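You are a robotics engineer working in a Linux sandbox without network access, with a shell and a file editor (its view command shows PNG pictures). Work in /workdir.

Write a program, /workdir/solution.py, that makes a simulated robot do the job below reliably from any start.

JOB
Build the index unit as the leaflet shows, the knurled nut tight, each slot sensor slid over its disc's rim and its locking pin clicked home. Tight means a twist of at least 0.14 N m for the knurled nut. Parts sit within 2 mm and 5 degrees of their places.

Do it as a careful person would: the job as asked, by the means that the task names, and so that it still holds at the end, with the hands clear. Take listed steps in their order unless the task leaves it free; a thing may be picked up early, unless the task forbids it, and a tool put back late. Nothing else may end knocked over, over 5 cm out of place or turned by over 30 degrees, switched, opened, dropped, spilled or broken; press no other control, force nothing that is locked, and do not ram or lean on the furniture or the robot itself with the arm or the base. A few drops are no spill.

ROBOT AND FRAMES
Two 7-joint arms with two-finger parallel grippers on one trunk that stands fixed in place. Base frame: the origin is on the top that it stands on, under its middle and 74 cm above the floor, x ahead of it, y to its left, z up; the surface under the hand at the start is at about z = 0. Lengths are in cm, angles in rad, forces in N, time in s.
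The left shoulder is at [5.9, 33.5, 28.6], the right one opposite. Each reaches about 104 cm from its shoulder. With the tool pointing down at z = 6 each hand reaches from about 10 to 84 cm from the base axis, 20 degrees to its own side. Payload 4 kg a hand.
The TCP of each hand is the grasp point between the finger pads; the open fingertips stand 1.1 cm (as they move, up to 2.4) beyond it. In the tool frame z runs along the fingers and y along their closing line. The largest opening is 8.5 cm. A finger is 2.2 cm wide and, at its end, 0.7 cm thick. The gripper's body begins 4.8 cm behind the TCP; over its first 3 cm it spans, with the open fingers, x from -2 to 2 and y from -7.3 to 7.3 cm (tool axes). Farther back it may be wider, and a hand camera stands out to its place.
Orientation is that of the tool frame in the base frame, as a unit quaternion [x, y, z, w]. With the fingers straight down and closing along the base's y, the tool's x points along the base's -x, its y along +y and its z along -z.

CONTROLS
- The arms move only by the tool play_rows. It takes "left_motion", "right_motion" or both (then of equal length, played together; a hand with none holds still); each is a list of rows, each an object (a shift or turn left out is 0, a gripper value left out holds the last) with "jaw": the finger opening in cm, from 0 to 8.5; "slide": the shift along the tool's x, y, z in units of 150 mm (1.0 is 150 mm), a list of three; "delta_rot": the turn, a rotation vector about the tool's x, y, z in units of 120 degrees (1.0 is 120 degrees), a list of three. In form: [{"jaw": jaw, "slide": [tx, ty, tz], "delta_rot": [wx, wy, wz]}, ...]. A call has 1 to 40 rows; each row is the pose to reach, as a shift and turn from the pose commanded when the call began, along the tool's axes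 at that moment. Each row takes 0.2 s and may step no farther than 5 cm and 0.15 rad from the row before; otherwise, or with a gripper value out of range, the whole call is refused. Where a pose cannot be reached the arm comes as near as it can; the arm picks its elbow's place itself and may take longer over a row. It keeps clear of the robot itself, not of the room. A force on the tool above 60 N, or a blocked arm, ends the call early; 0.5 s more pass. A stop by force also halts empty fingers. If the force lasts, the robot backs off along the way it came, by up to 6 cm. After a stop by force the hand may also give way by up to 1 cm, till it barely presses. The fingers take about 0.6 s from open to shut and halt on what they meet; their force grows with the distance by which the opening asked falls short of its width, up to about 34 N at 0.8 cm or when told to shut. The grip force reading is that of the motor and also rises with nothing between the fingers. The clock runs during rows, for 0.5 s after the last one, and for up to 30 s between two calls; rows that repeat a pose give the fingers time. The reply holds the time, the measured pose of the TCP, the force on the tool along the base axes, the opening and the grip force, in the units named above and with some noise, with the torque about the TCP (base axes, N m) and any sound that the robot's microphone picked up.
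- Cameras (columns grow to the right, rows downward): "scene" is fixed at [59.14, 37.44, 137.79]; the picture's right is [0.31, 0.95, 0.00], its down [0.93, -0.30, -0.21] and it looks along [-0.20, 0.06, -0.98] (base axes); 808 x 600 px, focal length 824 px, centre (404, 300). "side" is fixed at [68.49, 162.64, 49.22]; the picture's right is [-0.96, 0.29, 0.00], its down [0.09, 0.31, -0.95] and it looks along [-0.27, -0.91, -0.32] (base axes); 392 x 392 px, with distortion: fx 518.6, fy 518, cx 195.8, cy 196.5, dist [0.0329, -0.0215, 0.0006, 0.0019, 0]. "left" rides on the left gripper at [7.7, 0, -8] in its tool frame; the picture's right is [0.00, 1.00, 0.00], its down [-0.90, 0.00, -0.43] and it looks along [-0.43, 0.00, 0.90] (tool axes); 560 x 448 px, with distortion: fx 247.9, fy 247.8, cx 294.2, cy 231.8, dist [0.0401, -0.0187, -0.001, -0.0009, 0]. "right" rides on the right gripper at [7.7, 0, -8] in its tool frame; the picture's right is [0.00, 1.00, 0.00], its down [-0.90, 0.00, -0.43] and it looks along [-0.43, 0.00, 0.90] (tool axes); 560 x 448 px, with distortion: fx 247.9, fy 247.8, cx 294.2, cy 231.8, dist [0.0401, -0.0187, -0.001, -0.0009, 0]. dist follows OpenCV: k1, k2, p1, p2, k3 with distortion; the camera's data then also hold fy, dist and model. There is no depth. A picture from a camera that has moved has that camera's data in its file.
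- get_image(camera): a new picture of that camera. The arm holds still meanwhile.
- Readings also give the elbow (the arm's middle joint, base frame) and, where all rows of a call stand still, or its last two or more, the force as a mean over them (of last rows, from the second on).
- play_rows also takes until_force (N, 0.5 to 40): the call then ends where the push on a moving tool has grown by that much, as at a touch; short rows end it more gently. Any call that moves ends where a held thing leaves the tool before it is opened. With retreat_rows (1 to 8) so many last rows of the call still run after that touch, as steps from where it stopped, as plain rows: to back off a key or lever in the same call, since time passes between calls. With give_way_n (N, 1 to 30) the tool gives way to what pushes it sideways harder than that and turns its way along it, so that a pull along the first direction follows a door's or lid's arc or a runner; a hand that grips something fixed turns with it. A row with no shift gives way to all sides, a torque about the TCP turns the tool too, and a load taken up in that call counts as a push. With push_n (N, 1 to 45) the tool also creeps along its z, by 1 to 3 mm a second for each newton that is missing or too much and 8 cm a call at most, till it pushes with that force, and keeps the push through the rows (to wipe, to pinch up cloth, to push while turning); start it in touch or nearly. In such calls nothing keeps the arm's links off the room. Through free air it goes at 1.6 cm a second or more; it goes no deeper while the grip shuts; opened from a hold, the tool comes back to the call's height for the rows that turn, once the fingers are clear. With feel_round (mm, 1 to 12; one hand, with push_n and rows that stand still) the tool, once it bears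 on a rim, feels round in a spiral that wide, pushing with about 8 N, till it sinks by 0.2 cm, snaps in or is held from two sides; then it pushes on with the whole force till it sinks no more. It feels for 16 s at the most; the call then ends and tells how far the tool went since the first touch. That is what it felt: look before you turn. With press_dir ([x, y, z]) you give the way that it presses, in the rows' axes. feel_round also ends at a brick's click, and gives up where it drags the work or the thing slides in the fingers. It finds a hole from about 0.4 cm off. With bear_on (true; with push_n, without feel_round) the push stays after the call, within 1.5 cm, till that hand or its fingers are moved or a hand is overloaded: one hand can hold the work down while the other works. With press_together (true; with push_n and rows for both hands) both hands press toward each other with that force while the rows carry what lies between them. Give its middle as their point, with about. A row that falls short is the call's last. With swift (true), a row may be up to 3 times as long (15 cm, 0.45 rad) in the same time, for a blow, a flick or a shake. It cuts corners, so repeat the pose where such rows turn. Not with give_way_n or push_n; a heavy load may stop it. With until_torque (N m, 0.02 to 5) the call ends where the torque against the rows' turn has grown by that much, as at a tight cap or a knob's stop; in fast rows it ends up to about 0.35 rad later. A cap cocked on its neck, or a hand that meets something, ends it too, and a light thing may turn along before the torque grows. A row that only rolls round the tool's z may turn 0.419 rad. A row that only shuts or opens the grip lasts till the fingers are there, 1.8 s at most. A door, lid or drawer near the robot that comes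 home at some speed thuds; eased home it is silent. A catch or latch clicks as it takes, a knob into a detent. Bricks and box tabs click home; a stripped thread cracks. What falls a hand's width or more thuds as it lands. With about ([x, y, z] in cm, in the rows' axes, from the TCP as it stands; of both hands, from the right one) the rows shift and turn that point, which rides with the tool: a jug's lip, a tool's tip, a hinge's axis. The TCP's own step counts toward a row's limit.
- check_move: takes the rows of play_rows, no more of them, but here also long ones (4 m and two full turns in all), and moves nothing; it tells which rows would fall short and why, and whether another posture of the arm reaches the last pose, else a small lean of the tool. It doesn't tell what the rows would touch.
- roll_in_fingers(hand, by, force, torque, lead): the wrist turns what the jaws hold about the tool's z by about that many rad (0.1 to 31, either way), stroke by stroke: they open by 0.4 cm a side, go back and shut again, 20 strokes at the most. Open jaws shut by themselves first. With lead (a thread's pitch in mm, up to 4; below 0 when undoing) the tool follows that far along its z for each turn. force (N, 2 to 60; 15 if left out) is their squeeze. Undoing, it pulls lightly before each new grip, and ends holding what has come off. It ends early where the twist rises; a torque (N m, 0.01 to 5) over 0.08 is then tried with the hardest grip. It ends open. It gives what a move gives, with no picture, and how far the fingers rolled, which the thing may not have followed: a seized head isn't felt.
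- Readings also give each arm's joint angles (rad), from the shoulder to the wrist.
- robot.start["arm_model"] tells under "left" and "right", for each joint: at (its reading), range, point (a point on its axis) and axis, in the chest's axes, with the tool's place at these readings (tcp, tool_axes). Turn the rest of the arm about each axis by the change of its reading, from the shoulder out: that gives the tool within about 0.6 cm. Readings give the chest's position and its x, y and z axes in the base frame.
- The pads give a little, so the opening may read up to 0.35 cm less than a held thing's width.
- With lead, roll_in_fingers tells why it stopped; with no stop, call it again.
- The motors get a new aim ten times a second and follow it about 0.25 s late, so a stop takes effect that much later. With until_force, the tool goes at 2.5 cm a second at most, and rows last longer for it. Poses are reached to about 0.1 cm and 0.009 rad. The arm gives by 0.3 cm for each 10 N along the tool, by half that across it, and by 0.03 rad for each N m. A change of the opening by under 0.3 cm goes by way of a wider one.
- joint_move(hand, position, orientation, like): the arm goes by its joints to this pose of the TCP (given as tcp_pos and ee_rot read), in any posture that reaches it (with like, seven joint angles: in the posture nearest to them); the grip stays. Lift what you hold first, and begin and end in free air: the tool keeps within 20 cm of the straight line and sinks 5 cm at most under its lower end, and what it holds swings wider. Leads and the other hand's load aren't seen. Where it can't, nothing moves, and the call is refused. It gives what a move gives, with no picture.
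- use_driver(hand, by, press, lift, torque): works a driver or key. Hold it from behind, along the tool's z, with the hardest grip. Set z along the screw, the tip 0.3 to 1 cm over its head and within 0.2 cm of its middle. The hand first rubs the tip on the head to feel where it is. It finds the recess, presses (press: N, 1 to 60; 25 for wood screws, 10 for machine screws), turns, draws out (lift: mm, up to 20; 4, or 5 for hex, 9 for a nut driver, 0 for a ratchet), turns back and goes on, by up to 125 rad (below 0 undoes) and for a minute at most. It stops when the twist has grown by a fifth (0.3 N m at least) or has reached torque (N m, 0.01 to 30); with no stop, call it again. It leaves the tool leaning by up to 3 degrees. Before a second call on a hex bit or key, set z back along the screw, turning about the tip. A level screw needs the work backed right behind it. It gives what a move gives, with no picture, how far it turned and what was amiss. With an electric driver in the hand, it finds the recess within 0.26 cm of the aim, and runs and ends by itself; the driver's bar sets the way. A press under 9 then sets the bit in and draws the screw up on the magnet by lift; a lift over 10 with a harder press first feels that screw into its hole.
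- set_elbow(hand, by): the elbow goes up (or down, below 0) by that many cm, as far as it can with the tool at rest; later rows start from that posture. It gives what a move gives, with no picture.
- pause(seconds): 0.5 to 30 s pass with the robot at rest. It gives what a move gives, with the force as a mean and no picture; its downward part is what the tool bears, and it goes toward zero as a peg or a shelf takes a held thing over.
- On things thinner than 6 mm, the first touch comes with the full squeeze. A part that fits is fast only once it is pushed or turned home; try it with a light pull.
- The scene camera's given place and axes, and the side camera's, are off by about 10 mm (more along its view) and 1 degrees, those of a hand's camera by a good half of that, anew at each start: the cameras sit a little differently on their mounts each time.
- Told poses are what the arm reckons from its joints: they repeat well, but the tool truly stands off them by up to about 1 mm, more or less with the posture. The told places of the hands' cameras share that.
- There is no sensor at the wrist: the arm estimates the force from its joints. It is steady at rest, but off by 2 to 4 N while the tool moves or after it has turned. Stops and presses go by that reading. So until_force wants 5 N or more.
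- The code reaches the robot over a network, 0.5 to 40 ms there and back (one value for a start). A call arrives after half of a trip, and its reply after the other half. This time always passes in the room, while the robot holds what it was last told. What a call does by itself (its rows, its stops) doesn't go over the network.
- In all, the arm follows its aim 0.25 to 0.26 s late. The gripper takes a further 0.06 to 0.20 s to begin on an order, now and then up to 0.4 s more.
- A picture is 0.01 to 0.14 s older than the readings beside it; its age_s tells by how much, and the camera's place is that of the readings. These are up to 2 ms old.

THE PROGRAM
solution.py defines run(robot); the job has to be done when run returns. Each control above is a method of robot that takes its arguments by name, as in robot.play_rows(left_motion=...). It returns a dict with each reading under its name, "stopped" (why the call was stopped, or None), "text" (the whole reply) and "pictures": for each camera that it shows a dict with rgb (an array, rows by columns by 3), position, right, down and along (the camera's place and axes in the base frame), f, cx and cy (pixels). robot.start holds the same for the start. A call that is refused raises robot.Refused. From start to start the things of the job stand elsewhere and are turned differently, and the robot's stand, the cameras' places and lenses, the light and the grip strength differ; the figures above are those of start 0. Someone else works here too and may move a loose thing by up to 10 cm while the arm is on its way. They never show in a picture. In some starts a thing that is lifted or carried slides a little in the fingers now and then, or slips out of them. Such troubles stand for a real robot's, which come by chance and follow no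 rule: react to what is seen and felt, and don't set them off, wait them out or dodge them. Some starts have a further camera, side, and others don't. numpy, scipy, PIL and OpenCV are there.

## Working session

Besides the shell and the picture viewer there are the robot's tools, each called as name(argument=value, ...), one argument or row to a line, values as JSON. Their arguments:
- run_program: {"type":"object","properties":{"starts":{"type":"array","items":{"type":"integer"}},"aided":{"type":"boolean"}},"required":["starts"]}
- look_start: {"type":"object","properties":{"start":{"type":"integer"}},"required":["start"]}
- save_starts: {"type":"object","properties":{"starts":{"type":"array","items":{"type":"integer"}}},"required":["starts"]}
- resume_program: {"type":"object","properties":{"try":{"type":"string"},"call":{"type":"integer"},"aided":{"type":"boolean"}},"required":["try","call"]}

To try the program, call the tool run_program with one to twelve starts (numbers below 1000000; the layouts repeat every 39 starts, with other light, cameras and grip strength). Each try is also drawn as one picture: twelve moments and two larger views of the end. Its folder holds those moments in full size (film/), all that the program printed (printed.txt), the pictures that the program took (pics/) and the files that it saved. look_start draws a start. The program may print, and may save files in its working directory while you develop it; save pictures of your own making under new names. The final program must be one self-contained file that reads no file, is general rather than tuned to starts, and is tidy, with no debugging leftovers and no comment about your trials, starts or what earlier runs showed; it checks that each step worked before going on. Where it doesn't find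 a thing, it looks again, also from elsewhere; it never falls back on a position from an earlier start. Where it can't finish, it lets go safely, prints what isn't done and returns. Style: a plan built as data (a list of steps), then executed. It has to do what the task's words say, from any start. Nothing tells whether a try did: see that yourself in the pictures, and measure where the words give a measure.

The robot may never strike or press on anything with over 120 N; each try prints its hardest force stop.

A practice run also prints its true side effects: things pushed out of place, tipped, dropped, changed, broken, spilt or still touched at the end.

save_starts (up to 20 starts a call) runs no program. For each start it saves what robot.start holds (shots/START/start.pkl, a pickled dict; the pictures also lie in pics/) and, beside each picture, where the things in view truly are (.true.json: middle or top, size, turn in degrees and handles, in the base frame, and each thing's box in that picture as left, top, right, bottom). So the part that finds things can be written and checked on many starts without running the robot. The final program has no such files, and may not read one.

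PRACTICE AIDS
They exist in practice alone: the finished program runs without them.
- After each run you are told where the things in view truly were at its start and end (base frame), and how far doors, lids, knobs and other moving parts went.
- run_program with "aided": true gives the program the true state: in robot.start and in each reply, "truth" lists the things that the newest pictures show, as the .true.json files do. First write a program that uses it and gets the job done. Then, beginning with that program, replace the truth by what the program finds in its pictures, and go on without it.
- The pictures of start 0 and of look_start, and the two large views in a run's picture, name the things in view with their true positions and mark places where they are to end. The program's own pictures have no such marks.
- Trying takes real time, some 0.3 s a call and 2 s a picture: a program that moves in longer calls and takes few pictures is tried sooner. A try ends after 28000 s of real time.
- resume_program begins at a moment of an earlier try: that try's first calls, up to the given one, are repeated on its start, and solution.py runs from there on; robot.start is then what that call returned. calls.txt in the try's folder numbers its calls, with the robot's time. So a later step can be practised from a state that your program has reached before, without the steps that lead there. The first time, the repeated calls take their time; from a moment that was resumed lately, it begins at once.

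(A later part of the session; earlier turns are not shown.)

```bash
cd /workdir && cat src/60_bench.py src/25_things.py
```

```text
# ------------------------------------------------------------------- bench

TABLE = [(-8, 80), (-4, 85)]
# Where the hand stands to look over the table: bearing and distance from its shoulder.
SURVEY = [(55, 48), (25, 48), (-5, 48), (-35, 40), (-70, 28), (-105, 19), (-30, 24), (15, 24), (55, 24)]
SURVEY_HEIGHT = 33
FAINT, FAIR, PLAIN, BEYOND_DOUBT = 0.1, 0.24, 0.33, 0.5  # how like a thing something is in the pictures
LEVERS = [40, 40, 20, 30, 15, 15, 6]  # about how far the hand goes for one rad of each joint
# Looks at the plate that calibrate the camera: yaw from the wrist's middle, tilt, sight, distance.
CALIBRATION = [(130, 0, 10, 24), (130, -30, 28, 19), (60, 25, 5, 19), (45, 0, 25, 18), (0, -30, 28, 19),
               (0, 25, 5, 19), (-45, 0, 0, 18), (-60, 25, 5, 19), (-130, -30, 28, 19), (-130, 0, 25, 18)]


def around(frame, reach):
    return [(middle - reach, middle + reach) for middle in frame[:2, 3]]


class Bench:
    """What stands on the table, and how the working arm looks at it and gets round it."""

    def __init__(self, arm):
        self.arm, self.chain = arm, arm.chain
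        self.camera = Camera()
        x, y, _ = arm.chain.shoulder
        self.things = {'left base': (ARM_BASE, pose(x, y)), 'right base': (ARM_BASE, pose(x, -y)),
                       'trunk': (TRUNK, pose())}
        self.load = np.zeros((0, 4))
        self.shunned = []  # poses that the arm did not get to
        self.failed = []  # sweeps that it did not get through, as their first and last joint angles

    def frame(self, name):
        return self.things[name][1]

    def others(self, name):
        return [thing for other, thing in self.things.items() if other != name]

    def easy_yaw(self, point):
        """The hand's yaw at that point with the wrist in the middle of its range."""
        return heading(self.chain.shoulder - point[:3])

    def gaps(self, tool, jaw, floor=0.0):
        """The room that the hand and its load have to spare, toward each thing and the floor."""
        points, margins = np.hsplit(np.vstack([hand_points(round(jaw, 1)), self.load]), [3])
        distances = [shape.distance(apply(inverse(frame) @ tool, points)) for shape, frame in self.things.values()]
        return (np.array(distances + [apply(tool, points)[:, 2] - floor]) - margins.T).min(1)

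    def strain(self, tool, jaw, heights):
        """How awkward it is to hold the hand at those heights above the pose; infinite if it can't be."""
        poses = [raised(tool, height) for height in heights]
        shunned = any(np.allclose(tool[:2], bad[:2], atol=[0.2, 0.2, 0.1, 1]) for bad in self.shunned)
        if shunned or not all(map(self.chain.spans, poses)):
            return np.inf
        gaps = np.min([self.gaps(goal, jaw) for goal in poses], 0)
        if gaps.min() < 0 or self.chain.solve(poses[-1]) is None or (joints := self.chain.solve(tool)) is None:
            return np.inf
        return 3 * np.sum(np.maximum(1 - gaps / 1.5, 0) ** 2) + 0.05 * joints[6] ** 2

    def leg(self, start, joints, goal, room, ceiling):
        """The lowest way up, over and down to goal with that much room: poses, and the joints of its sweep."""
        lowest = int(min(start[2, 3], goal[2, 3], ceiling))
        for height in range(lowest, ceiling + 1, 3):
            up, over = [raised(end, max(0, height - end[2, 3])) for end in (start, goal)]
            first, last = joints, self.chain.solve(over)
            if height > start[2, 3] or joints is None:
                first = self.chain.solve(up, joints)
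                if first is None or first[5] >= self.chain.high[5]:
                    break
            if last is None or any(np.allclose([first, last], bad, atol=0.5) for bad in self.failed):
                continue
            way = np.linspace(first, last, int(np.abs((last - first) * LEVERS).max()) + 2)
            floor = 8 if apart(up, over) > 12 else 0
            tools = (self.chain.forward(angles)[0] for angles in np.roll(way, 1, 0))
            if all(self.gaps(tool, self.arm.jaw(), floor).min() > room for tool in tools):
                return up, over, goal, way
        return None

    def route(self, goal):
        """The legs of a way to goal, by way of a lookout if there is no straight one; None if there is no way."""
        start, joints = self.arm.aim, self.arm.joints()
        bearings = sorted(range(-160, 61, 20), key=lambda angle: abs(angle - heading(self.chain.wrist(goal))))
        hubs = [self.lookout(bearing, distance, yaw, height) for distance, height in ((23, 21), (17, SURVEY_HEIGHT))
                for bearing, yaw in grid(bearings, [-90, 90])]
        for limits in (1.2, 35), (0.5, 35), (0.1, 50):
            if leg := self.leg(start, joints, goal, *limits):
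                return [leg]
            for hub in hubs:
                if (second := self.leg(hub, None, goal, *limits)) and (first := self.leg(start, joints, hub, *limits)):
                    return [first, second]
        return None

    def follow(self, up, over, down, way):
        """Goes along a leg; tells whether the arm could."""
        arm = self.arm
        sweeps = [(way[len(way) // 2], None)] * int(np.ptp(way, axis=0)[:6].max() > 1.2) + [(way[-1], over)]
        try:
            if arm.go_straight(up) and all(arm.sweep(*sweep) for sweep in sweeps) and arm.go_straight(down):
                return True
        except OutOfReach:
            self.failed.append(way[[0, -1]])
            return False
        raise Trouble(f'the arm was stopped on its way: {arm.reply["stopped"]}')

    def travel(self, goal):
        for _ in range(5):
            legs = self.route(goal)
            if legs is None:
                break
            if all(self.follow(*leg) for leg in legs):
                return
        self.shunned.append(goal)
        raise OutOfReach('there is no free way')

    def view(self):
        return self.arm.view(self.camera)

    def view_from(self, tool):
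        self.travel(tool)
        return self.view()

    def vantage(self, point, yaw, tilt, sight, distance):
        """The tool's pose that has the point that far from the camera, sight degrees toward the fingers."""
        seen = shift(self.camera.mount[:3, 3]) @ pose(pitch=-sight) @ pose(z=distance)
        return tool_pose(point, self.easy_yaw(point) + yaw, tilt) @ shift(-seen[:3, 3])

    def can_stand(self, tool):
        return all(self.strain(tool, jaw, (0, 3, 8)) < 0.7 for jaw in (2.5, 5.4, self.arm.jaw()))

    def views_over(self, point, distance, wanted_yaw=0):
        """A pair of pictures from above the point, side by side."""
        yaws = sorted(range(-150, 151, 30), key=lambda yaw: abs(yaw - wanted_yaw))
        for extra, aside, tilt, yaw in grid([0, 3, 7, 12], [0, -4, 4], [0, 12, -20, 25, -35], yaws):
            middle = self.vantage(point, yaw, tilt, np.clip(5 - tilt, -5, 30), distance + extra)
            tools = [middle @ pose(y=aside + side) for side in (-5, 5)]
            if all(map(self.can_stand, tools)):
                return [self.view_from(tool) for tool in tools]
        raise OutOfReach('there is no room to look')

    def lookout(self, bearing, distance, yaw, height=SURVEY_HEIGHT):
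        return tool_pose(apply(pose(*self.chain.shoulder[:2], height, bearing), [distance, 0, 0]), bearing + yaw)

    def survey(self, yaw=-90):
        return [self.view_from(self.lookout(*place, yaw)) for place in SURVEY]

    def sightings(self, name, shape, views, area):
        """Ever longer lists of where the views may show the thing.

        It is taken to be flat on the table, then on its side, then on top of something, then leaning on it."""
        others, close = self.others(name), np.ptp(area[0]) < 15
        tops = [frame[2, 3] + prism.high for other, frame in others if lean(frame) < 10 for prism in other.solids]
        levels = [level for level in 0.65 * np.unique(np.round(np.array([0, *tops]) / 0.65)) if level < 11]
        flat = [(rest, turns) for rest, turns in shape.rests if stands(rest) or upside_down(rest)]
        perched = [(raised(rest, level), turns) for level in levels
                   for rest, turns in (shape.rests if level < (3 if close else 1.5) else flat)]
        leaning = [(shape.grounded(pose(pitch=pitch) @ rest), 60)
                   for rest, _ in shape.rests for pitch in (-36, -20, -10, 10, 20, 36) if close]
        found = []
        for rests, tipping in (flat, False), (shape.rests, False), (perched, close), (leaning, close):
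            found = best_first(found + sightings(shape, rests, views, area, others, tipping))
            yield found

    def shows(self, name, view):
        """Whether the view has the thing where it is thought to be."""
        (shape, frame), others = self.things[name], self.others(name)
        seen = settle(shape, frame, [view], others, (4, 2.5, 1.5))
        return apart(seen, frame) < 0.4 and edge_scores(shape, seen, [view], STAY, others)[0] > 0.22

    def sits_square(self, name, view):
        """Whether the view has the thing in its place, and not caught on an edge."""
        (shape, frame), others = self.things[name], self.others(name)
        fits = settle(shape, frame, [view], others, (4, 2.5, 1.5), rise=0.3), settle_askew(shape, frame, [view], others)
        square, askew = [edge_scores(shape, fit, [view], STAY, others)[0] for fit in fits]
        return self.shows(name, view) and square > askew - 0.28

    def is_gone(self, name, view):
        """Whether the view has the thing's place in sight, and not the thing."""
        shape, frame = self.things[name]
        in_sight = view.sees(apply(frame, shape.points), self.others(name)).mean() > 0.8
        return in_sight and apart(frame, view.camera) < 30 and not self.shows(name, view)

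    def learn(self, views, plate, survey):
        """Calibrates on these views of the plate, then finds the leaflet; gives the survey, corrected."""
        self.camera, plate = calibrate(views, plate)
        survey = [View(view.picture, view.tool, view.jaw, self.camera) for view in survey]
        score, leaflet = find_leaflet(survey, plate)
        if score < 0.3:
            raise Trouble('the leaflet was not made out')
        self.things.update(plate=(PLATE, plate), leaflet=(EASEL, leaflet))
        return survey

    def get_bearings(self, parts):
        """Finds the plate, calibrates the camera on it and notes where all else stands."""
        survey = self.survey()
        score, plate = sightings(PLATE, PLATE.rests, survey, TABLE, self.others('plate'))[0]
        if score < 0.12:
            raise Trouble('the plate was not found')
        self.learn(survey, plate, survey)
        tools = [self.vantage(self.frame('plate')[:3, 3], *look) for look in CALIBRATION]
        close = [self.view_from(tool) for tool in tools if self.can_stand(tool)]
        survey = self.learn(close + survey, self.frame('plate'), survey)
        for name, shape in [('board', BOARD)] + [(part.name, part.shape) for part in parts]:
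            self.things.pop(name, None)
            for rests, least in (shape.rests[:1], 0.2), (shape.rests, 0.05):
                score, frame = sightings(shape, rests, survey, TABLE, self.others(name))[0]
                if score > least:
                    self.things[name] = shape, frame
                    break


def slot(angle, width, inner, detail=1):
    corners = at_height(box([inner, 2.6], [-width / 2, width / 2]), 0)
    return Prism(apply(pose(yaw=angle), corners)[:, :2], 0, 0.2, detail=detail, hole=True)


def disc(paint, *cuts):
    return Shape(Prism(circle(2.74), 0, 0.2, paint), Prism(circle(1.2), 0.2, 1.1),
                 Prism(D_BORE, 0, 1.1, detail=3, hole=True), *cuts, falls=[UPSIDE_DOWN])


def sensor(paint, top):
    """About the foot of its post; the fork points to -x."""
    prong = box([-1.55, -0.75], [-0.4, 0.4])
    on_back, on_fork = pose(pitch=heading([-3.1, top - 1])), pose(pitch=-heading([1.1, top - 1.45]))
    return Shape(Prism(box([-0.75, 0.45], [-1, 1]), top - 1.75, top, paint),
                 Prism(box([-0.45, 0.45], [-1, 1]), 1, top - 1.75),
                 Prism(box([-0.45, 3.55], [-1, 1]), 0, 1, paint), Prism(circle(0.3, 2.37), 1),
                 Prism(prong, top - 1.45, top - 1.1), Prism(prong, top - 0.55, top - 0.2),
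                 turns=60, falls=[pose(roll=90), pose(roll=-90), on_back, on_fork])


ON_SIDE, UPSIDE_DOWN = pose(pitch=90), pose(pitch=180)
D_BORE = circle(0.61, flat=0.49)
PLATE = Shape(
    Prism(circle(2.3), 1.2, 2.45, 'dark'), Prism(box([-9.76, 9.76], [-3.58, 3.58]), 0, 1.2),
    Prism(circle(1.65), 2.45), Prism(box([-2.6, 2.6], [-3.37, -2.7]), 1.2, paint='gold'),
    *[Prism(circle(0.35, *at), 1.27) for at in grid([-8.8, 8.8], [-2.7, 2.7])],
    *[Prism(circle(0.3, x), 1.2) for x in (-6.08, 6.08)],
    *[Prism(box([2.7 * x, 3.28 * x], [-1.42, 1.42]), 1.2, 1.6) for x in (-1, 1)],
    *[Prism(box([3.28 * x, 9.36 * x], [1.05 * y, 1.42 * y]), 1.2, 1.42) for x, y in grid([-1, 1], [-1, 1])],
    turns=120)
BOARD = Shape(Prism(circle(0.6), 2.2, paint='dark'), Prism(box([-2.1, 10.9], [-2.8, 2.8]), 0, 2.2),
              Prism(circle(0.3, 5), 2.2), Prism(circle(0.3, 8.8), 2.2), turns=120)
BEARING = Shape(Prism(circle(1.33), 1.6, paint='red'), Prism(circle(1.58), 0, 1.6),
                Prism(circle(0.86), 1.6), Prism(circle(0.66), 1.6), falls=[ON_SIDE])
SHAFT = Shape(Prism(circle(1.1), 1.5, 2.3, 'steel'), Prism(circle(0.6), 0, 1.5),
              Prism(circle(0.6, flat=0.44), 2.3, 7.0, detail=2), Prism(circle(0.39), 7.0, 8.05, 'steel'), Prism(circle(0.3), 8.2),
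              falls=[pose(pitch=96)])
PULLEY = Shape(Prism(circle(2), 0, 1.8, 'gold'), Prism(D_BORE, 1.8, detail=3), falls=[ON_SIDE])
SLOTTED_DISC = disc('steel', *[slot(angle, 0.2, 2.27) for angle in range(0, 360, 30)])
SPACER = Shape(Prism(circle(1), 0.06, 0.94, 'red'), Prism(circle(0.63), 0.94), falls=[ON_SIDE])
HOME_DISC = disc('black', slot(-90, 0.75, 2.1, detail=2))
NUT = Shape(Prism(circle(1.28), 0.4, 1.4, 'gold'), Prism(circle(0.7), 0, 0.4),
            Prism(circle(0.4), 1.4), Prism(circle(0.4), 0), falls=[ON_SIDE, UPSIDE_DOWN])
TALL_SENSOR, SHORT_SENSOR = sensor('orange', 7.75), sensor('blue', 5.65)
PIN = Shape(Prism(circle(0.75), 1.95, 3.58, 'green'), Prism(circle(0.28), 0, 1.95),
            falls=[pose(pitch=88), UPSIDE_DOWN])
LEAFLET = Shape(Prism(box([-21, 21], [0, 29.7]), -0.05, 0), Prism(box([-10.1, 10.1], [0.8, 26.6]), 0),
                Prism(box([-20.2, 20.2], [9.4, 18]), 0))
EASEL = Shape(Prism(box([-21.2, 21.2], [-0.6, 30]), -10, 0.1))
ARM_BASE = Shape(Prism(circle(5.4)[::4], -1, 34))
TRUNK = Shape(Prism(circle(5.5)[::2], -1, 8), Prism(box([-11, 7.5], [-2.9, 2.9]), 6, 11), Prism(box([-11, 1.7], [-2, 2]), 10, 80))
```

```bash
cd /workdir && cat src/30_vision.py src/20_shapes.py
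```

```text
# ------------------------------------------------------------------ vision

TOLD_MOUNT = pose(7.7, 0, -8, pitch=-25.46) @ pose(yaw=90)
TABLE_COLOUR = np.array([172, 166, 150])
STAY = np.zeros((1, 3))
ODDS_ASKEW = 0.85  # what a fit is worth that was free to lean


class Camera(NamedTuple):
    """The hand camera's place on the tool, its colour gains, and a margin round the fingers (px)."""
    mount: np.ndarray = TOLD_MOUNT
    gains: np.ndarray = np.ones(3)
    margin: int = 20


def ramp(values, zero, one):
    return np.clip((values - zero) / (one - zero), 0, 1)


def blur(image, sigma):
    return cv2.GaussianBlur(image, (0, 0), sigma)


def sample(image, pixels, interpolation=cv2.INTER_LINEAR):
    """The image's values at an array of pixels; zero outside it."""
    count = pixels.size // 2
    table = np.zeros((count // 64 + 1, 64, 2), np.float32)
    table.ravel()[:pixels.size] = pixels.ravel()
    values = cv2.remap(image, table, None, interpolation).reshape(-1, *image.shape[2:])
    return values[:count].reshape(*pixels.shape[:-1], *image.shape[2:])


def paint_maps(image, scale):
    """For each paint, how much each pixel looks like it, from 0 to 1; scale is in px per cm."""
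    hue, saturation, value = cv2.split(cv2.cvtColor(image, cv2.COLOR_RGB2HSV))
    coarse = cv2.resize(image, None, fx=1 / scale, fy=1 / scale, interpolation=cv2.INTER_AREA)
    around = cv2.resize(cv2.medianBlur(cv2.convertScaleAbs(coarse), 11), image.shape[1::-1])

    def tint(middle, width, pale):
        return ramp(np.abs(wrap(hue - middle)), width + 6, width) * ramp(saturation, pale, pale + 0.15)

    return dict(red=tint(355, 15, 0.2), orange=tint(23, 8, 0.4), gold=tint(48, 10, 0.25),
                green=tint(130, 35, 0.25), blue=tint(218, 15, 0.4), dark=ramp(value, 130, 80),
                black=0.6 * ramp(value, 70, 45) + 0.4 * ramp(value, 160, 110) * ramp(saturation, 0.5, 0.35),
                steel=ramp(np.abs(image - around).max(2), 5, 30) * ramp(saturation, 0.4, 0.25) * ramp(value, 35, 55))


def edge_field(image):
    """Squared gradients with their angle doubled, so that both polarities add up."""
    image = blur(image, 0.6)
    across, down = cv2.Scharr(image, -1, 1, 0) / 32, cv2.Scharr(image, -1, 0, 1) / 32
    return np.dstack([np.mean(across ** 2 - down ** 2, 2), np.mean(2 * across * down, 2)])


class View:
    """A picture of the hand's camera, and where the tool stood for it."""

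    FAINT_EDGE = 12

    def __init__(self, picture, tool, jaw, camera):
        self.picture, self.tool, self.jaw, self.camera = picture, tool, jaw, tool @ camera.mount
        image = np.float32(picture['rgb'] * camera.gains)
        paints = paint_maps(image, picture['f'] / max(self.camera[2, 3], 10))
        self.paints = {paint: np.uint8(255 * shares) for paint, shares in paints.items()}
        self.edges = edge_field(image)
        self.clear_edges = self.edges / (np.linalg.norm(self.edges, axis=2)[..., None] + self.FAINT_EDGE)
        self.open = np.ones(picture['rgb'].shape[:2], np.uint8)
        for corners in fingers(jaw) + [PALM]:
            cv2.fillConvexPoly(self.open, cv2.convexHull(np.int32(self.pixels(tool, corners))), 0)
        self.open = cv2.erode(self.open, None, iterations=camera.margin)

    def project(self, x, y, z):
        """Pixels of points that are given in the camera's frame."""
        lens, depth = self.picture, np.maximum(z, 1)
        k1, k2, p1, p2, k3 = map(float, lens.get('dist', [0] * 5))
        x, y = x / depth, y / depth
        square = np.minimum(x * x + y * y, 2.5)
        gain = 1 + square * (k1 + square * (k2 + square * k3)) + 2 * (p1 * y + p2 * x)
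        return np.stack([lens['cx'] + lens['f'] * (x * gain + p2 * square),
                         lens['cy'] + lens.get('fy', lens['f']) * (y * gain + p1 * square)], -1)

    def pixels(self, frame, points):
        return self.project(*apply(inverse(self.camera) @ frame, points).T)

    def moved_pixels(self, points, moves):
        """One row of pixels for each move of the points."""
        points, moves = apply(inverse(self.camera), points), moves @ self.camera[:3, :3]
        return self.project(*np.add(points.T[:, None], moves.T[..., None], dtype=np.float32, order='C'))

    def paint_at(self, paint, points, moves=STAY):
        return sample(self.paints[paint], self.moved_pixels(points, moves)) / 255

    def sees(self, points, blockers=()):
        seen = sample(self.open, self.pixels(np.eye(4), points), cv2.INTER_NEAREST) > 0
        for shape, frame in blockers:
            seen[seen] = ~shape.hides(apply(inverse(frame), points[seen]), (inverse(frame) @ self.camera)[:3, 3])
        return seen

    def outline(self, shape, frame, blockers=()):
        """The shape's edge points in view, their pixels and the edges' normals in the picture."""
        points, ways = shape.outline((inverse(frame) @ self.camera)[:3, 3])
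        seen = self.sees(apply(frame, points), blockers)
        pixels = self.pixels(frame, points[seen])
        runs = self.pixels(frame, points[seen] + 0.01 * ways[seen]) - pixels
        return points[seen], pixels, np.arctan2(runs[:, 0], -runs[:, 1])

    def find_edges(self, pixels, normals, reach):
        """How far along each normal the picture's edge lies, and how clear it is."""
        steps = np.linspace(-reach, reach, 21)
        around = pixels[:, None] + steps[:, None] * unit(normals)[:, None]
        energy = np.sum(sample(self.edges, around, cv2.INTER_CUBIC) * unit(2 * normals)[:, None], 2)
        before, here, after = energy[:, :-2], energy[:, 1:-1], energy[:, 2:]
        peaks = np.where((here > before) & (here > after) & (here > 0), here, 0)
        best = np.argmax(peaks ** 0.25 * np.exp(-(steps[1:-1] / reach) ** 2), 1)
        before, here, after, peak = [table[np.arange(len(best)), best] for table in (before, here, after, peaks)]
        nudge = np.clip((after - before) / (2 * np.maximum(2 * here - before - after, 1e-6)), -1, 1)
        return steps[best + 1] + nudge * reach / 10, peak / (peak + self.FAINT_EDGE)


def edge_scores(shape, frame, views, moves=STAY, blockers=()):
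    """The share of the outline that the pictures bear out, for each small move of the shape."""
    total, count = np.zeros(len(moves)), 5
    for view in views:
        points, _, normals = view.outline(shape, frame, blockers)
        edges = sample(view.clear_edges, view.moved_pixels(apply(frame, points), moves))
        total += np.tensordot(edges, np.float32(unit(2 * normals)))
        count += len(points)
    return total / count


def paint_scores(shape, frame, views, moves=STAY, blockers=()):
    """How well the shape's painted faces show their paints, for each small move of the shape."""
    product = 1
    for prism in shape.painted:
        total, count, face = np.full(len(moves), 0.5), 1, apply(frame, prism.face)
        for view in views:
            seen = face[view.sees(face, blockers if prism.solid else [*blockers, (shape, frame)])]
            total += view.paint_at(prism.paint, seen, moves).sum(1)
            count += len(seen)
        product *= total / count
    return product ** (1 / len(shape.painted))


def adjust(shape, views, placing, spread, reaches=(4, 2.5, 1.5), blockers=()):
    """Fit the numbers in placing(numbers, view), the shape's pose, to the pictures' edges."""
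    spread = np.array(spread, float)
    scaled = np.zeros(len(spread))
    for reach in reaches:
        matches = []
        for view in views:
            points, pixels, normals = view.outline(shape, placing(scaled * spread, view), blockers)
            if len(points):
                offsets, weights = view.find_edges(pixels, normals, reach)
                matches.append((view, points, unit(normals), np.sum(pixels * unit(normals), 1) + offsets, weights))

        def misfits(trial):
            rows = [trial]
            for view, points, normals, targets, weights in matches:
                error = np.sum(view.pixels(placing(trial * spread, view), points) * normals, 1) - targets
                rows.append(weights * error / np.sqrt(1 + (3 * error / reach) ** 2))
            return np.concatenate(rows)

        scaled = least_squares(misfits, scaled, method='lm', max_nfev=12 * len(spread)).x
    return scaled * spread


def paint_from_above(paint, points, views, blockers):
    total, weight = 0, 0.3
    for view in views:
        seen = view.sees(points, blockers) / (1 + np.sum((points - view.camera[:3, 3]) ** 2, 1) / 50 ** 2)
        total += seen * view.paint_at(paint, points)[0]
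        weight += seen
    return np.float32(total / weight)


def spots(prism, rest, views, area, blockers):
    """Places where the pictures agree on a round patch like this prism, the clearest first."""
    step = 0.4
    axes = [np.arange(low, high, step) for low, high in area]
    layer = grid(*axes, apply(rest, prism.middle)[2:])
    sigma = 0.75 * prism.offsets.mean() / step
    image = blur(paint_from_above(prism.paint, layer, views, blockers).reshape(len(axes[0]), -1), sigma)
    xx, xy, yy = [cv2.Sobel(image, -1, 2 - down, down) for down in range(3)]
    patch = -(xx + yy + 0.7 * np.hypot(xx - yy, 2 * xy)) * sigma ** 2 / 4
    peaks = np.flatnonzero((patch == cv2.dilate(patch, None, iterations=2)) & (patch > 0.05))
    return layer[peaks[np.argsort(-patch.flat[peaks])]]


def nearest_views(views, point, blockers):
    seeing = [view for view in views if view.sees(point[None], blockers)[0]]
    return sorted(seeing, key=lambda view: np.linalg.norm(view.camera[:3, 3] - point))[:4]


def settle(shape, frame, views, blockers=(), reaches=(2.5, 1.5), rise=0.05, tipping=False):
    """The frame, shifted and turned on the table, or tipped too, till it fits the pictures best."""
    middle = apply(frame, shape.middle)

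    def placing(numbers, view=None):
        return pose(*middle + numbers[:3], *numbers[3:]) @ shift(-middle) @ frame

    return placing(adjust(shape, views, placing, [0.5, 0.5, rise, 4] + [10, 10] * tipping, reaches, blockers))


def likeness(shape, frame, views, blockers=()):
    return (edge_scores(shape, frame, views, STAY, blockers) * paint_scores(shape, frame, views, STAY, blockers) ** 0.5)[0]


def best_fit(shape, frames, moves, views, blockers=()):
    scores = np.array([edge_scores(shape, frame, views, moves, blockers) for frame in frames])
    frame, move = np.unravel_index(scores.argmax(), scores.shape)
    return shift(moves[move]) @ frames[frame]


def settle_askew(shape, frame, views, blockers):
    """The frame, fitted to a thing that may have caught on something and leans."""
    middle = apply(frame, shape.middle)
    frames = [pose(*middle, 0, *tip) @ shift(-middle) @ frame for tip in grid(*[range(-16, 17, 8)] * 2)]
    frame = best_fit(shape, frames, grid(*[np.linspace(-0.3, 0.3, 9)] * 2, [-0.3, 0, 0.3]), views, blockers)
    return settle(shape, frame, views, blockers, (5, 3, 1.5), rise=0.3, tipping=True)


def clearance(points, things):
    return np.min([shape.distance(apply(inverse(frame), points)) for shape, frame in things], 0)


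def by_paint(shape, rest, turns, views, area, blockers):
    """Rough frames of the shape, resting so, on the patches of its paint."""
    moves = grid(*[np.linspace(-0.8, 0.8, 9)] * 2, [0])
    about_spot = shift(-apply(rest, shape.painted[0].middle)) @ rest
    for spot in spots(shape.painted[0], rest, views, area, blockers)[:12]:
        near = nearest_views(views, spot, blockers)[:3]
        frames = np.array([pose(*spot, 360 * turn / turns) @ about_spot for turn in range(turns)])
        paints = np.array([paint_scores(shape, frame, near, moves[::2]).max() for frame in frames])
        if near and paints.max() > 0.15:
            yield best_fit(shape, frames[paints > 0.75 * paints.max()], moves, near, blockers)


def by_edges(shape, rest, turns, views, area, blockers):
    """Rough frames of the shape, resting so: the best in each tile of the area, at each turn."""
    size, step = (10, 0.25) if turns > 1 else (5, 0.25) if np.ptp(area[0]) > 15 else (5, 0.08)
    moves = grid(*[np.arange(-size / 2, size / 2, step)] * 2, [0])
    middle = apply(rest, shape.middle)
    for tile in grid(*[np.arange(low + size / 2, high, size) for low, high in area], middle[2:]):
        near = nearest_views(views, tile, blockers)[:3]
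        for turn in range(turns * bool(near)):
            yield best_fit(shape, [pose(*tile, 360 * turn / turns) @ shift(-middle) @ rest], moves, near, blockers)


def best_first(found):
    return sorted(found, key=lambda sighting: -sighting[0])


def can_rest(shape, frame, known):
    """Whether the shape is borne by the table or a known thing there, and neither inside one nor round one."""
    points = apply(frame, shape.points)
    room = np.minimum(clearance(points, known), points[:, 2])
    if room.min() > 0.5 or np.mean(room < -0.35) > 0.03 or clearance(apply(frame, [shape.middle]), known)[0] < 0.1:
        return False
    others = np.vstack([apply(place, other.points) for other, place in known])
    return np.sum(clearance(others, [(shape, frame)]) < -0.4) < 3


def sightings(shape, rests, views, area, known, tipping=False):
    """Where the shape may rest so in that area, apart from the known things: (likeness, frame), the best first."""
    blockers = [(other, frame) for other, frame in known if other in (EASEL, ARM_BASE, TRUNK)]
    patch = shape.painted[0]

    def near(frame):
        return nearest_views(views, apply(frame, shape.middle), blockers)

    def score(frame):
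        return likeness(shape, frame, near(frame), blockers) * min(len(near(frame)) / 2, 1) * shape.odds(frame)

    rough = []
    for rest, turns in rests:
        plain = patch.paint == 'steel' or lean(rest) > 0 and not patch.solid
        rough += (by_edges if plain else by_paint)(shape, rest, turns, views, area, blockers)
    found = [(0, np.eye(4))]
    for frame in sorted((frame for frame in rough if can_rest(shape, frame, known)), key=score)[-12:]:
        frame = settle(shape, frame, near(frame), blockers)
        found.append((score(frame), frame))
        if tipping:
            frame = settle_askew(shape, frame, near(frame), blockers)
            found.append((ODDS_ASKEW * score(frame) * can_rest(shape, frame, known), frame))
    return best_first(found)


def find_turn(shape, frame, views, blockers=()):
    """The frame of a round thing, turned till its flat or notch fits the pictures."""
    frames = [frame @ pose(yaw=yaw) for yaw in range(360)]
    scores = [edge_scores(shape, frame, views, STAY, blockers)[0] for frame in frames]
    return frames[gaussian_filter1d(scores, 3, mode='wrap').argmax()]


def find_notch(frame, views, blockers):
    """The home disc's frame, turned to where its rim changes shade; dark things may show through the notch."""
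    ring, total = apply(frame, at_height(2.45 * unit(np.radians(np.arange(-90, 270))), 0.2)), 0
    for view in views:
        shade = np.log(sample(view.picture['rgb'], view.pixels(np.eye(4), ring)).mean(1) + 10)
        total += view.sees(ring, blockers) * np.minimum(np.abs(shade - median_filter(shade, 61, mode='wrap')), 0.6)
    return frame @ pose(yaw=gaussian_filter1d(total, 6, mode='wrap').argmax())


def find_leaflet(views, plate):
    """The leaflet leans somewhere behind the plate and roughly faces it."""
    frames = [plate @ pose(0, 18, 0.4, yaw, roll=60) for yaw in np.arange(-35, 35, 0.7)]
    near = nearest_views(views, apply(plate, [0, 22, 10]), ())
    frame = best_fit(LEAFLET, frames, np.outer(np.arange(-12, 15, 0.25), plate[:3, 1]), near)
    frame = best_fit(LEAFLET, [frame], np.outer(np.arange(-25, 25, 0.2), frame[:3, 0]), near)
    frame = settle(LEAFLET, frame, near)
    return edge_scores(LEAFLET, frame, near)[0], frame


def calibrate(views, plate):
    """From pictures of the plate: the camera's true place on the hand, and the plate's frame."""
    spread = np.array([0.6, 0.6, 1, 0.01, 0.01, 0.01, 2, 2, 0.05, 3])
    moves = grid(*[np.linspace(-2.5, 2.5, 25)] * 2, [0])
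    marks = grid([-2, 2], [-2, 2], [1.2])
    views = [view for view in views if view.sees(apply(plate, marks)).all()]
    fits = {}
    for view in views:
        frame = best_fit(PLATE, [plate @ pose(z=z, yaw=yaw) for z, yaw in grid([-1, 0, 1], [-2, 0, 2])], moves, [view])
        frame = settle(PLATE, frame, [view], rise=1)
        if edge_scores(PLATE, frame, [view])[0] > 0.5:
            fits[view] = view.pixels(frame, marks)

    def placing(numbers, view):
        return view.camera @ inverse(view.tool @ TOLD_MOUNT @ twist(numbers[:6])) @ plate @ pose(*numbers[6:])

    def misfits(numbers):
        errors = [view.pixels(placing(numbers, view), marks) - pixels for view, pixels in fits.items()]
        return np.r_[np.ravel(errors), numbers / spread]

    rough = least_squares(misfits, 0 * spread, x_scale=spread, loss='soft_l1').x
    fine = rough + adjust(PLATE, views, lambda numbers, view: placing(rough + numbers, view), spread, (3, 2, 1.5))
    plate = plate @ pose(*fine[6:])
    table = apply(plate, at_height(circle(11), 0))
    colours = [sample(view.picture['rgb'], view.pixels(np.eye(4), table))[view.sees(table)] for view in views]
    gains = TABLE_COLOUR / np.median(np.vstack(colours), 0)
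    return Camera(TOLD_MOUNT @ twist(fine[:6]), gains, 3), pose(*plate[:2, 3], 0, heading(plate[:, 0]))


def held_pose(shape, hold, view, broad):
    """The pose of a held thing in the tool's frame, after it may have slid or swung in the fingers.

    One picture tells a large swing only of a broad thing."""
    pads = view.tool @ pose(z=fingertip(view.jaw) - 0.6)
    slides = np.outer(np.arange(-0.9, 0.3 + 0.6 * broad, 0.03), [0, 0, 1])

    def moved(frame, x, z, swing):
        return raised(pads @ pose(x, pitch=swing) @ inverse(pads) @ frame, z)

    def fit(swings, spread):
        rough = best_fit(shape, [moved(view.tool @ hold, 0, 0, swing) for swing in swings], slides, [view])
        frame = moved(rough, *adjust(shape, [view], lambda numbers, _: moved(rough, *numbers), spread, (3, 1.5)))
        return edge_scores(shape, frame, [view])[0], inverse(view.tool) @ frame

    score, steady = fit([0], [0.01, 0.3, 1])
    free_score, swung = fit(range(-18, 19, 2), [0.05, 0.3, 5])
    return swung if broad and free_score > score + 0.06 else steady


# ------------------------------------------------------------------ shapes

def circle(radius, x=0.0, y=0.0, flat=None):
    """A round polygon; flat cuts it off that far from its middle, on the -y side."""
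    cut = np.arccos(flat / radius) if flat else np.pi / 32
    angles = np.linspace(cut, 2 * np.pi - cut, 32)
    return np.c_[x + radius * np.sin(angles), y - radius * np.cos(angles)]


def box(xs, ys):
    (left, right), (front, back) = sorted(xs), sorted(ys)
    return np.array([[left, front], [right, front], [right, back], [left, back]], float)


class Prism:
    """An upright prism over a convex polygon; with no height, a mark on a face."""

    def __init__(self, corners, low, high=None, paint=None, detail=1, hole=False):
        self.corners, self.paint = corners, paint
        self.solid = high is not None and not hole
        self.low, self.high = low, low if high is None else high
        sides = np.roll(corners, -1, 0) - corners
        lengths = np.linalg.norm(sides, axis=1)
        sides /= lengths[:, None]
        self.normals = sides[:, ::-1] * [1, -1]
        self.offsets = np.sum(self.normals * corners, 1)
        self.sharp = np.sum(sides * np.roll(sides, 1, 0), 1) < 0.9
        self.spacing = 0.08 * np.sqrt(lengths.sum())
        run = np.arange(0.5, detail * lengths.sum() / self.spacing) * self.spacing / detail
        side = np.searchsorted(np.cumsum(lengths), run)
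        self.rim = corners[side] + sides[side] * (run - (np.cumsum(lengths) - lengths)[side])[:, None]
        self.rim_ways = sides[side]
        self.middle = np.r_[self.rim.mean(0), (self.low + self.high) / 2]
        self.face = at_height(self.rim - self.spacing * self.normals[side], max(self.middle[2], self.high - 0.3))

    def edges(self, eye):
        """Points on the edges and the silhouette, and the way that each edge runs."""
        levels = {self.low, self.high}
        facing = self.normals @ eye[:2] > self.offsets
        posts = self.corners[self.sharp | (facing != np.roll(facing, 1))]
        heights = np.arange(self.low + self.spacing / 2, self.high, self.spacing)
        points = [at_height(self.rim, z) for z in levels] + [at_height(posts, z) for z in heights]
        ways = [at_height(self.rim_ways, 0)] * len(levels) + [at_height(0 * posts, 1)] * len(heights)
        return np.hstack([np.vstack(points), np.vstack(ways)])

    def hides(self, points, eye):
        normals = np.vstack([at_height(self.normals, 0), [0, 0, 1], [0, 0, -1]])
        room = np.r_[self.offsets, self.high, -self.low] - 0.01 - points @ normals.T
        rate = (eye - points) @ normals.T + 1e-9
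        share = room / rate
        return np.where(rate < 0, share, 0).max(1) < np.where(rate > 0, share, 1).min(1)

    def distance(self, points):
        beside = (points[:, :2] @ self.normals.T - self.offsets).max(1)
        beyond = np.maximum(points[:, 2] - self.high, self.low - points[:, 2])
        return np.where(np.minimum(beside, beyond) > 0, np.hypot(beside, beyond), np.maximum(beside, beyond))


class Shape:
    """A body made of prisms. It is looked for by the first painted one.

    turns: how many headings it takes to tell it from afar; falls: the ways that it can lie."""

    def __init__(self, *prisms, turns=1, falls=()):
        self.prisms = prisms
        self.painted = [prism for prism in prisms if prism.paint]
        self.solids = [prism for prism in prisms if prism.solid]
        self.points = np.vstack([at_height(prism.rim[::2], z) for prism in self.solids for z in (prism.low, prism.high)])
        self.height = self.points[:, 2].max()
        self.middle = np.array([0, 0, self.height / 2])
        self.rests = [(self.grounded(rest), 60 if 0 < lean(rest) < 170 else turns) for rest in (np.eye(4), *falls)]

    def heights(self, frame):
        return apply(frame, self.points)[:, 2]

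    def grounded(self, frame):
        return raised(frame, -self.heights(frame).min())

    def hides(self, points, eye):
        return np.any([prism.hides(points, eye) for prism in self.solids], 0)

    def outline(self, eye):
        edges = np.vstack([prism.edges(eye) for prism in self.prisms])
        return np.hsplit(edges[~self.hides(edges[:, :3], eye)], 2)

    def odds(self, frame):
        """What a fit in that pose is worth. An underside that shows more lines than the top proves more."""
        below, above = [len(self.outline(np.array([0, 0, z]))[0]) for z in (-20, 20)]
        return (0.95 if lean(frame) > 1 else 1) * (np.sqrt(below / above) if upside_down(frame) else 1)

    def distance(self, points):
        """How far the points are from the body; beyond 3 cm, just that."""
        near = np.all((points > self.points.min(0) - 3) & (points < self.points.max(0) + 3), 1)
        distances = np.full(len(points), 3.0)
        distances[near] = np.min([prism.distance(points[near]) for prism in self.solids], 0)
        return distances
```

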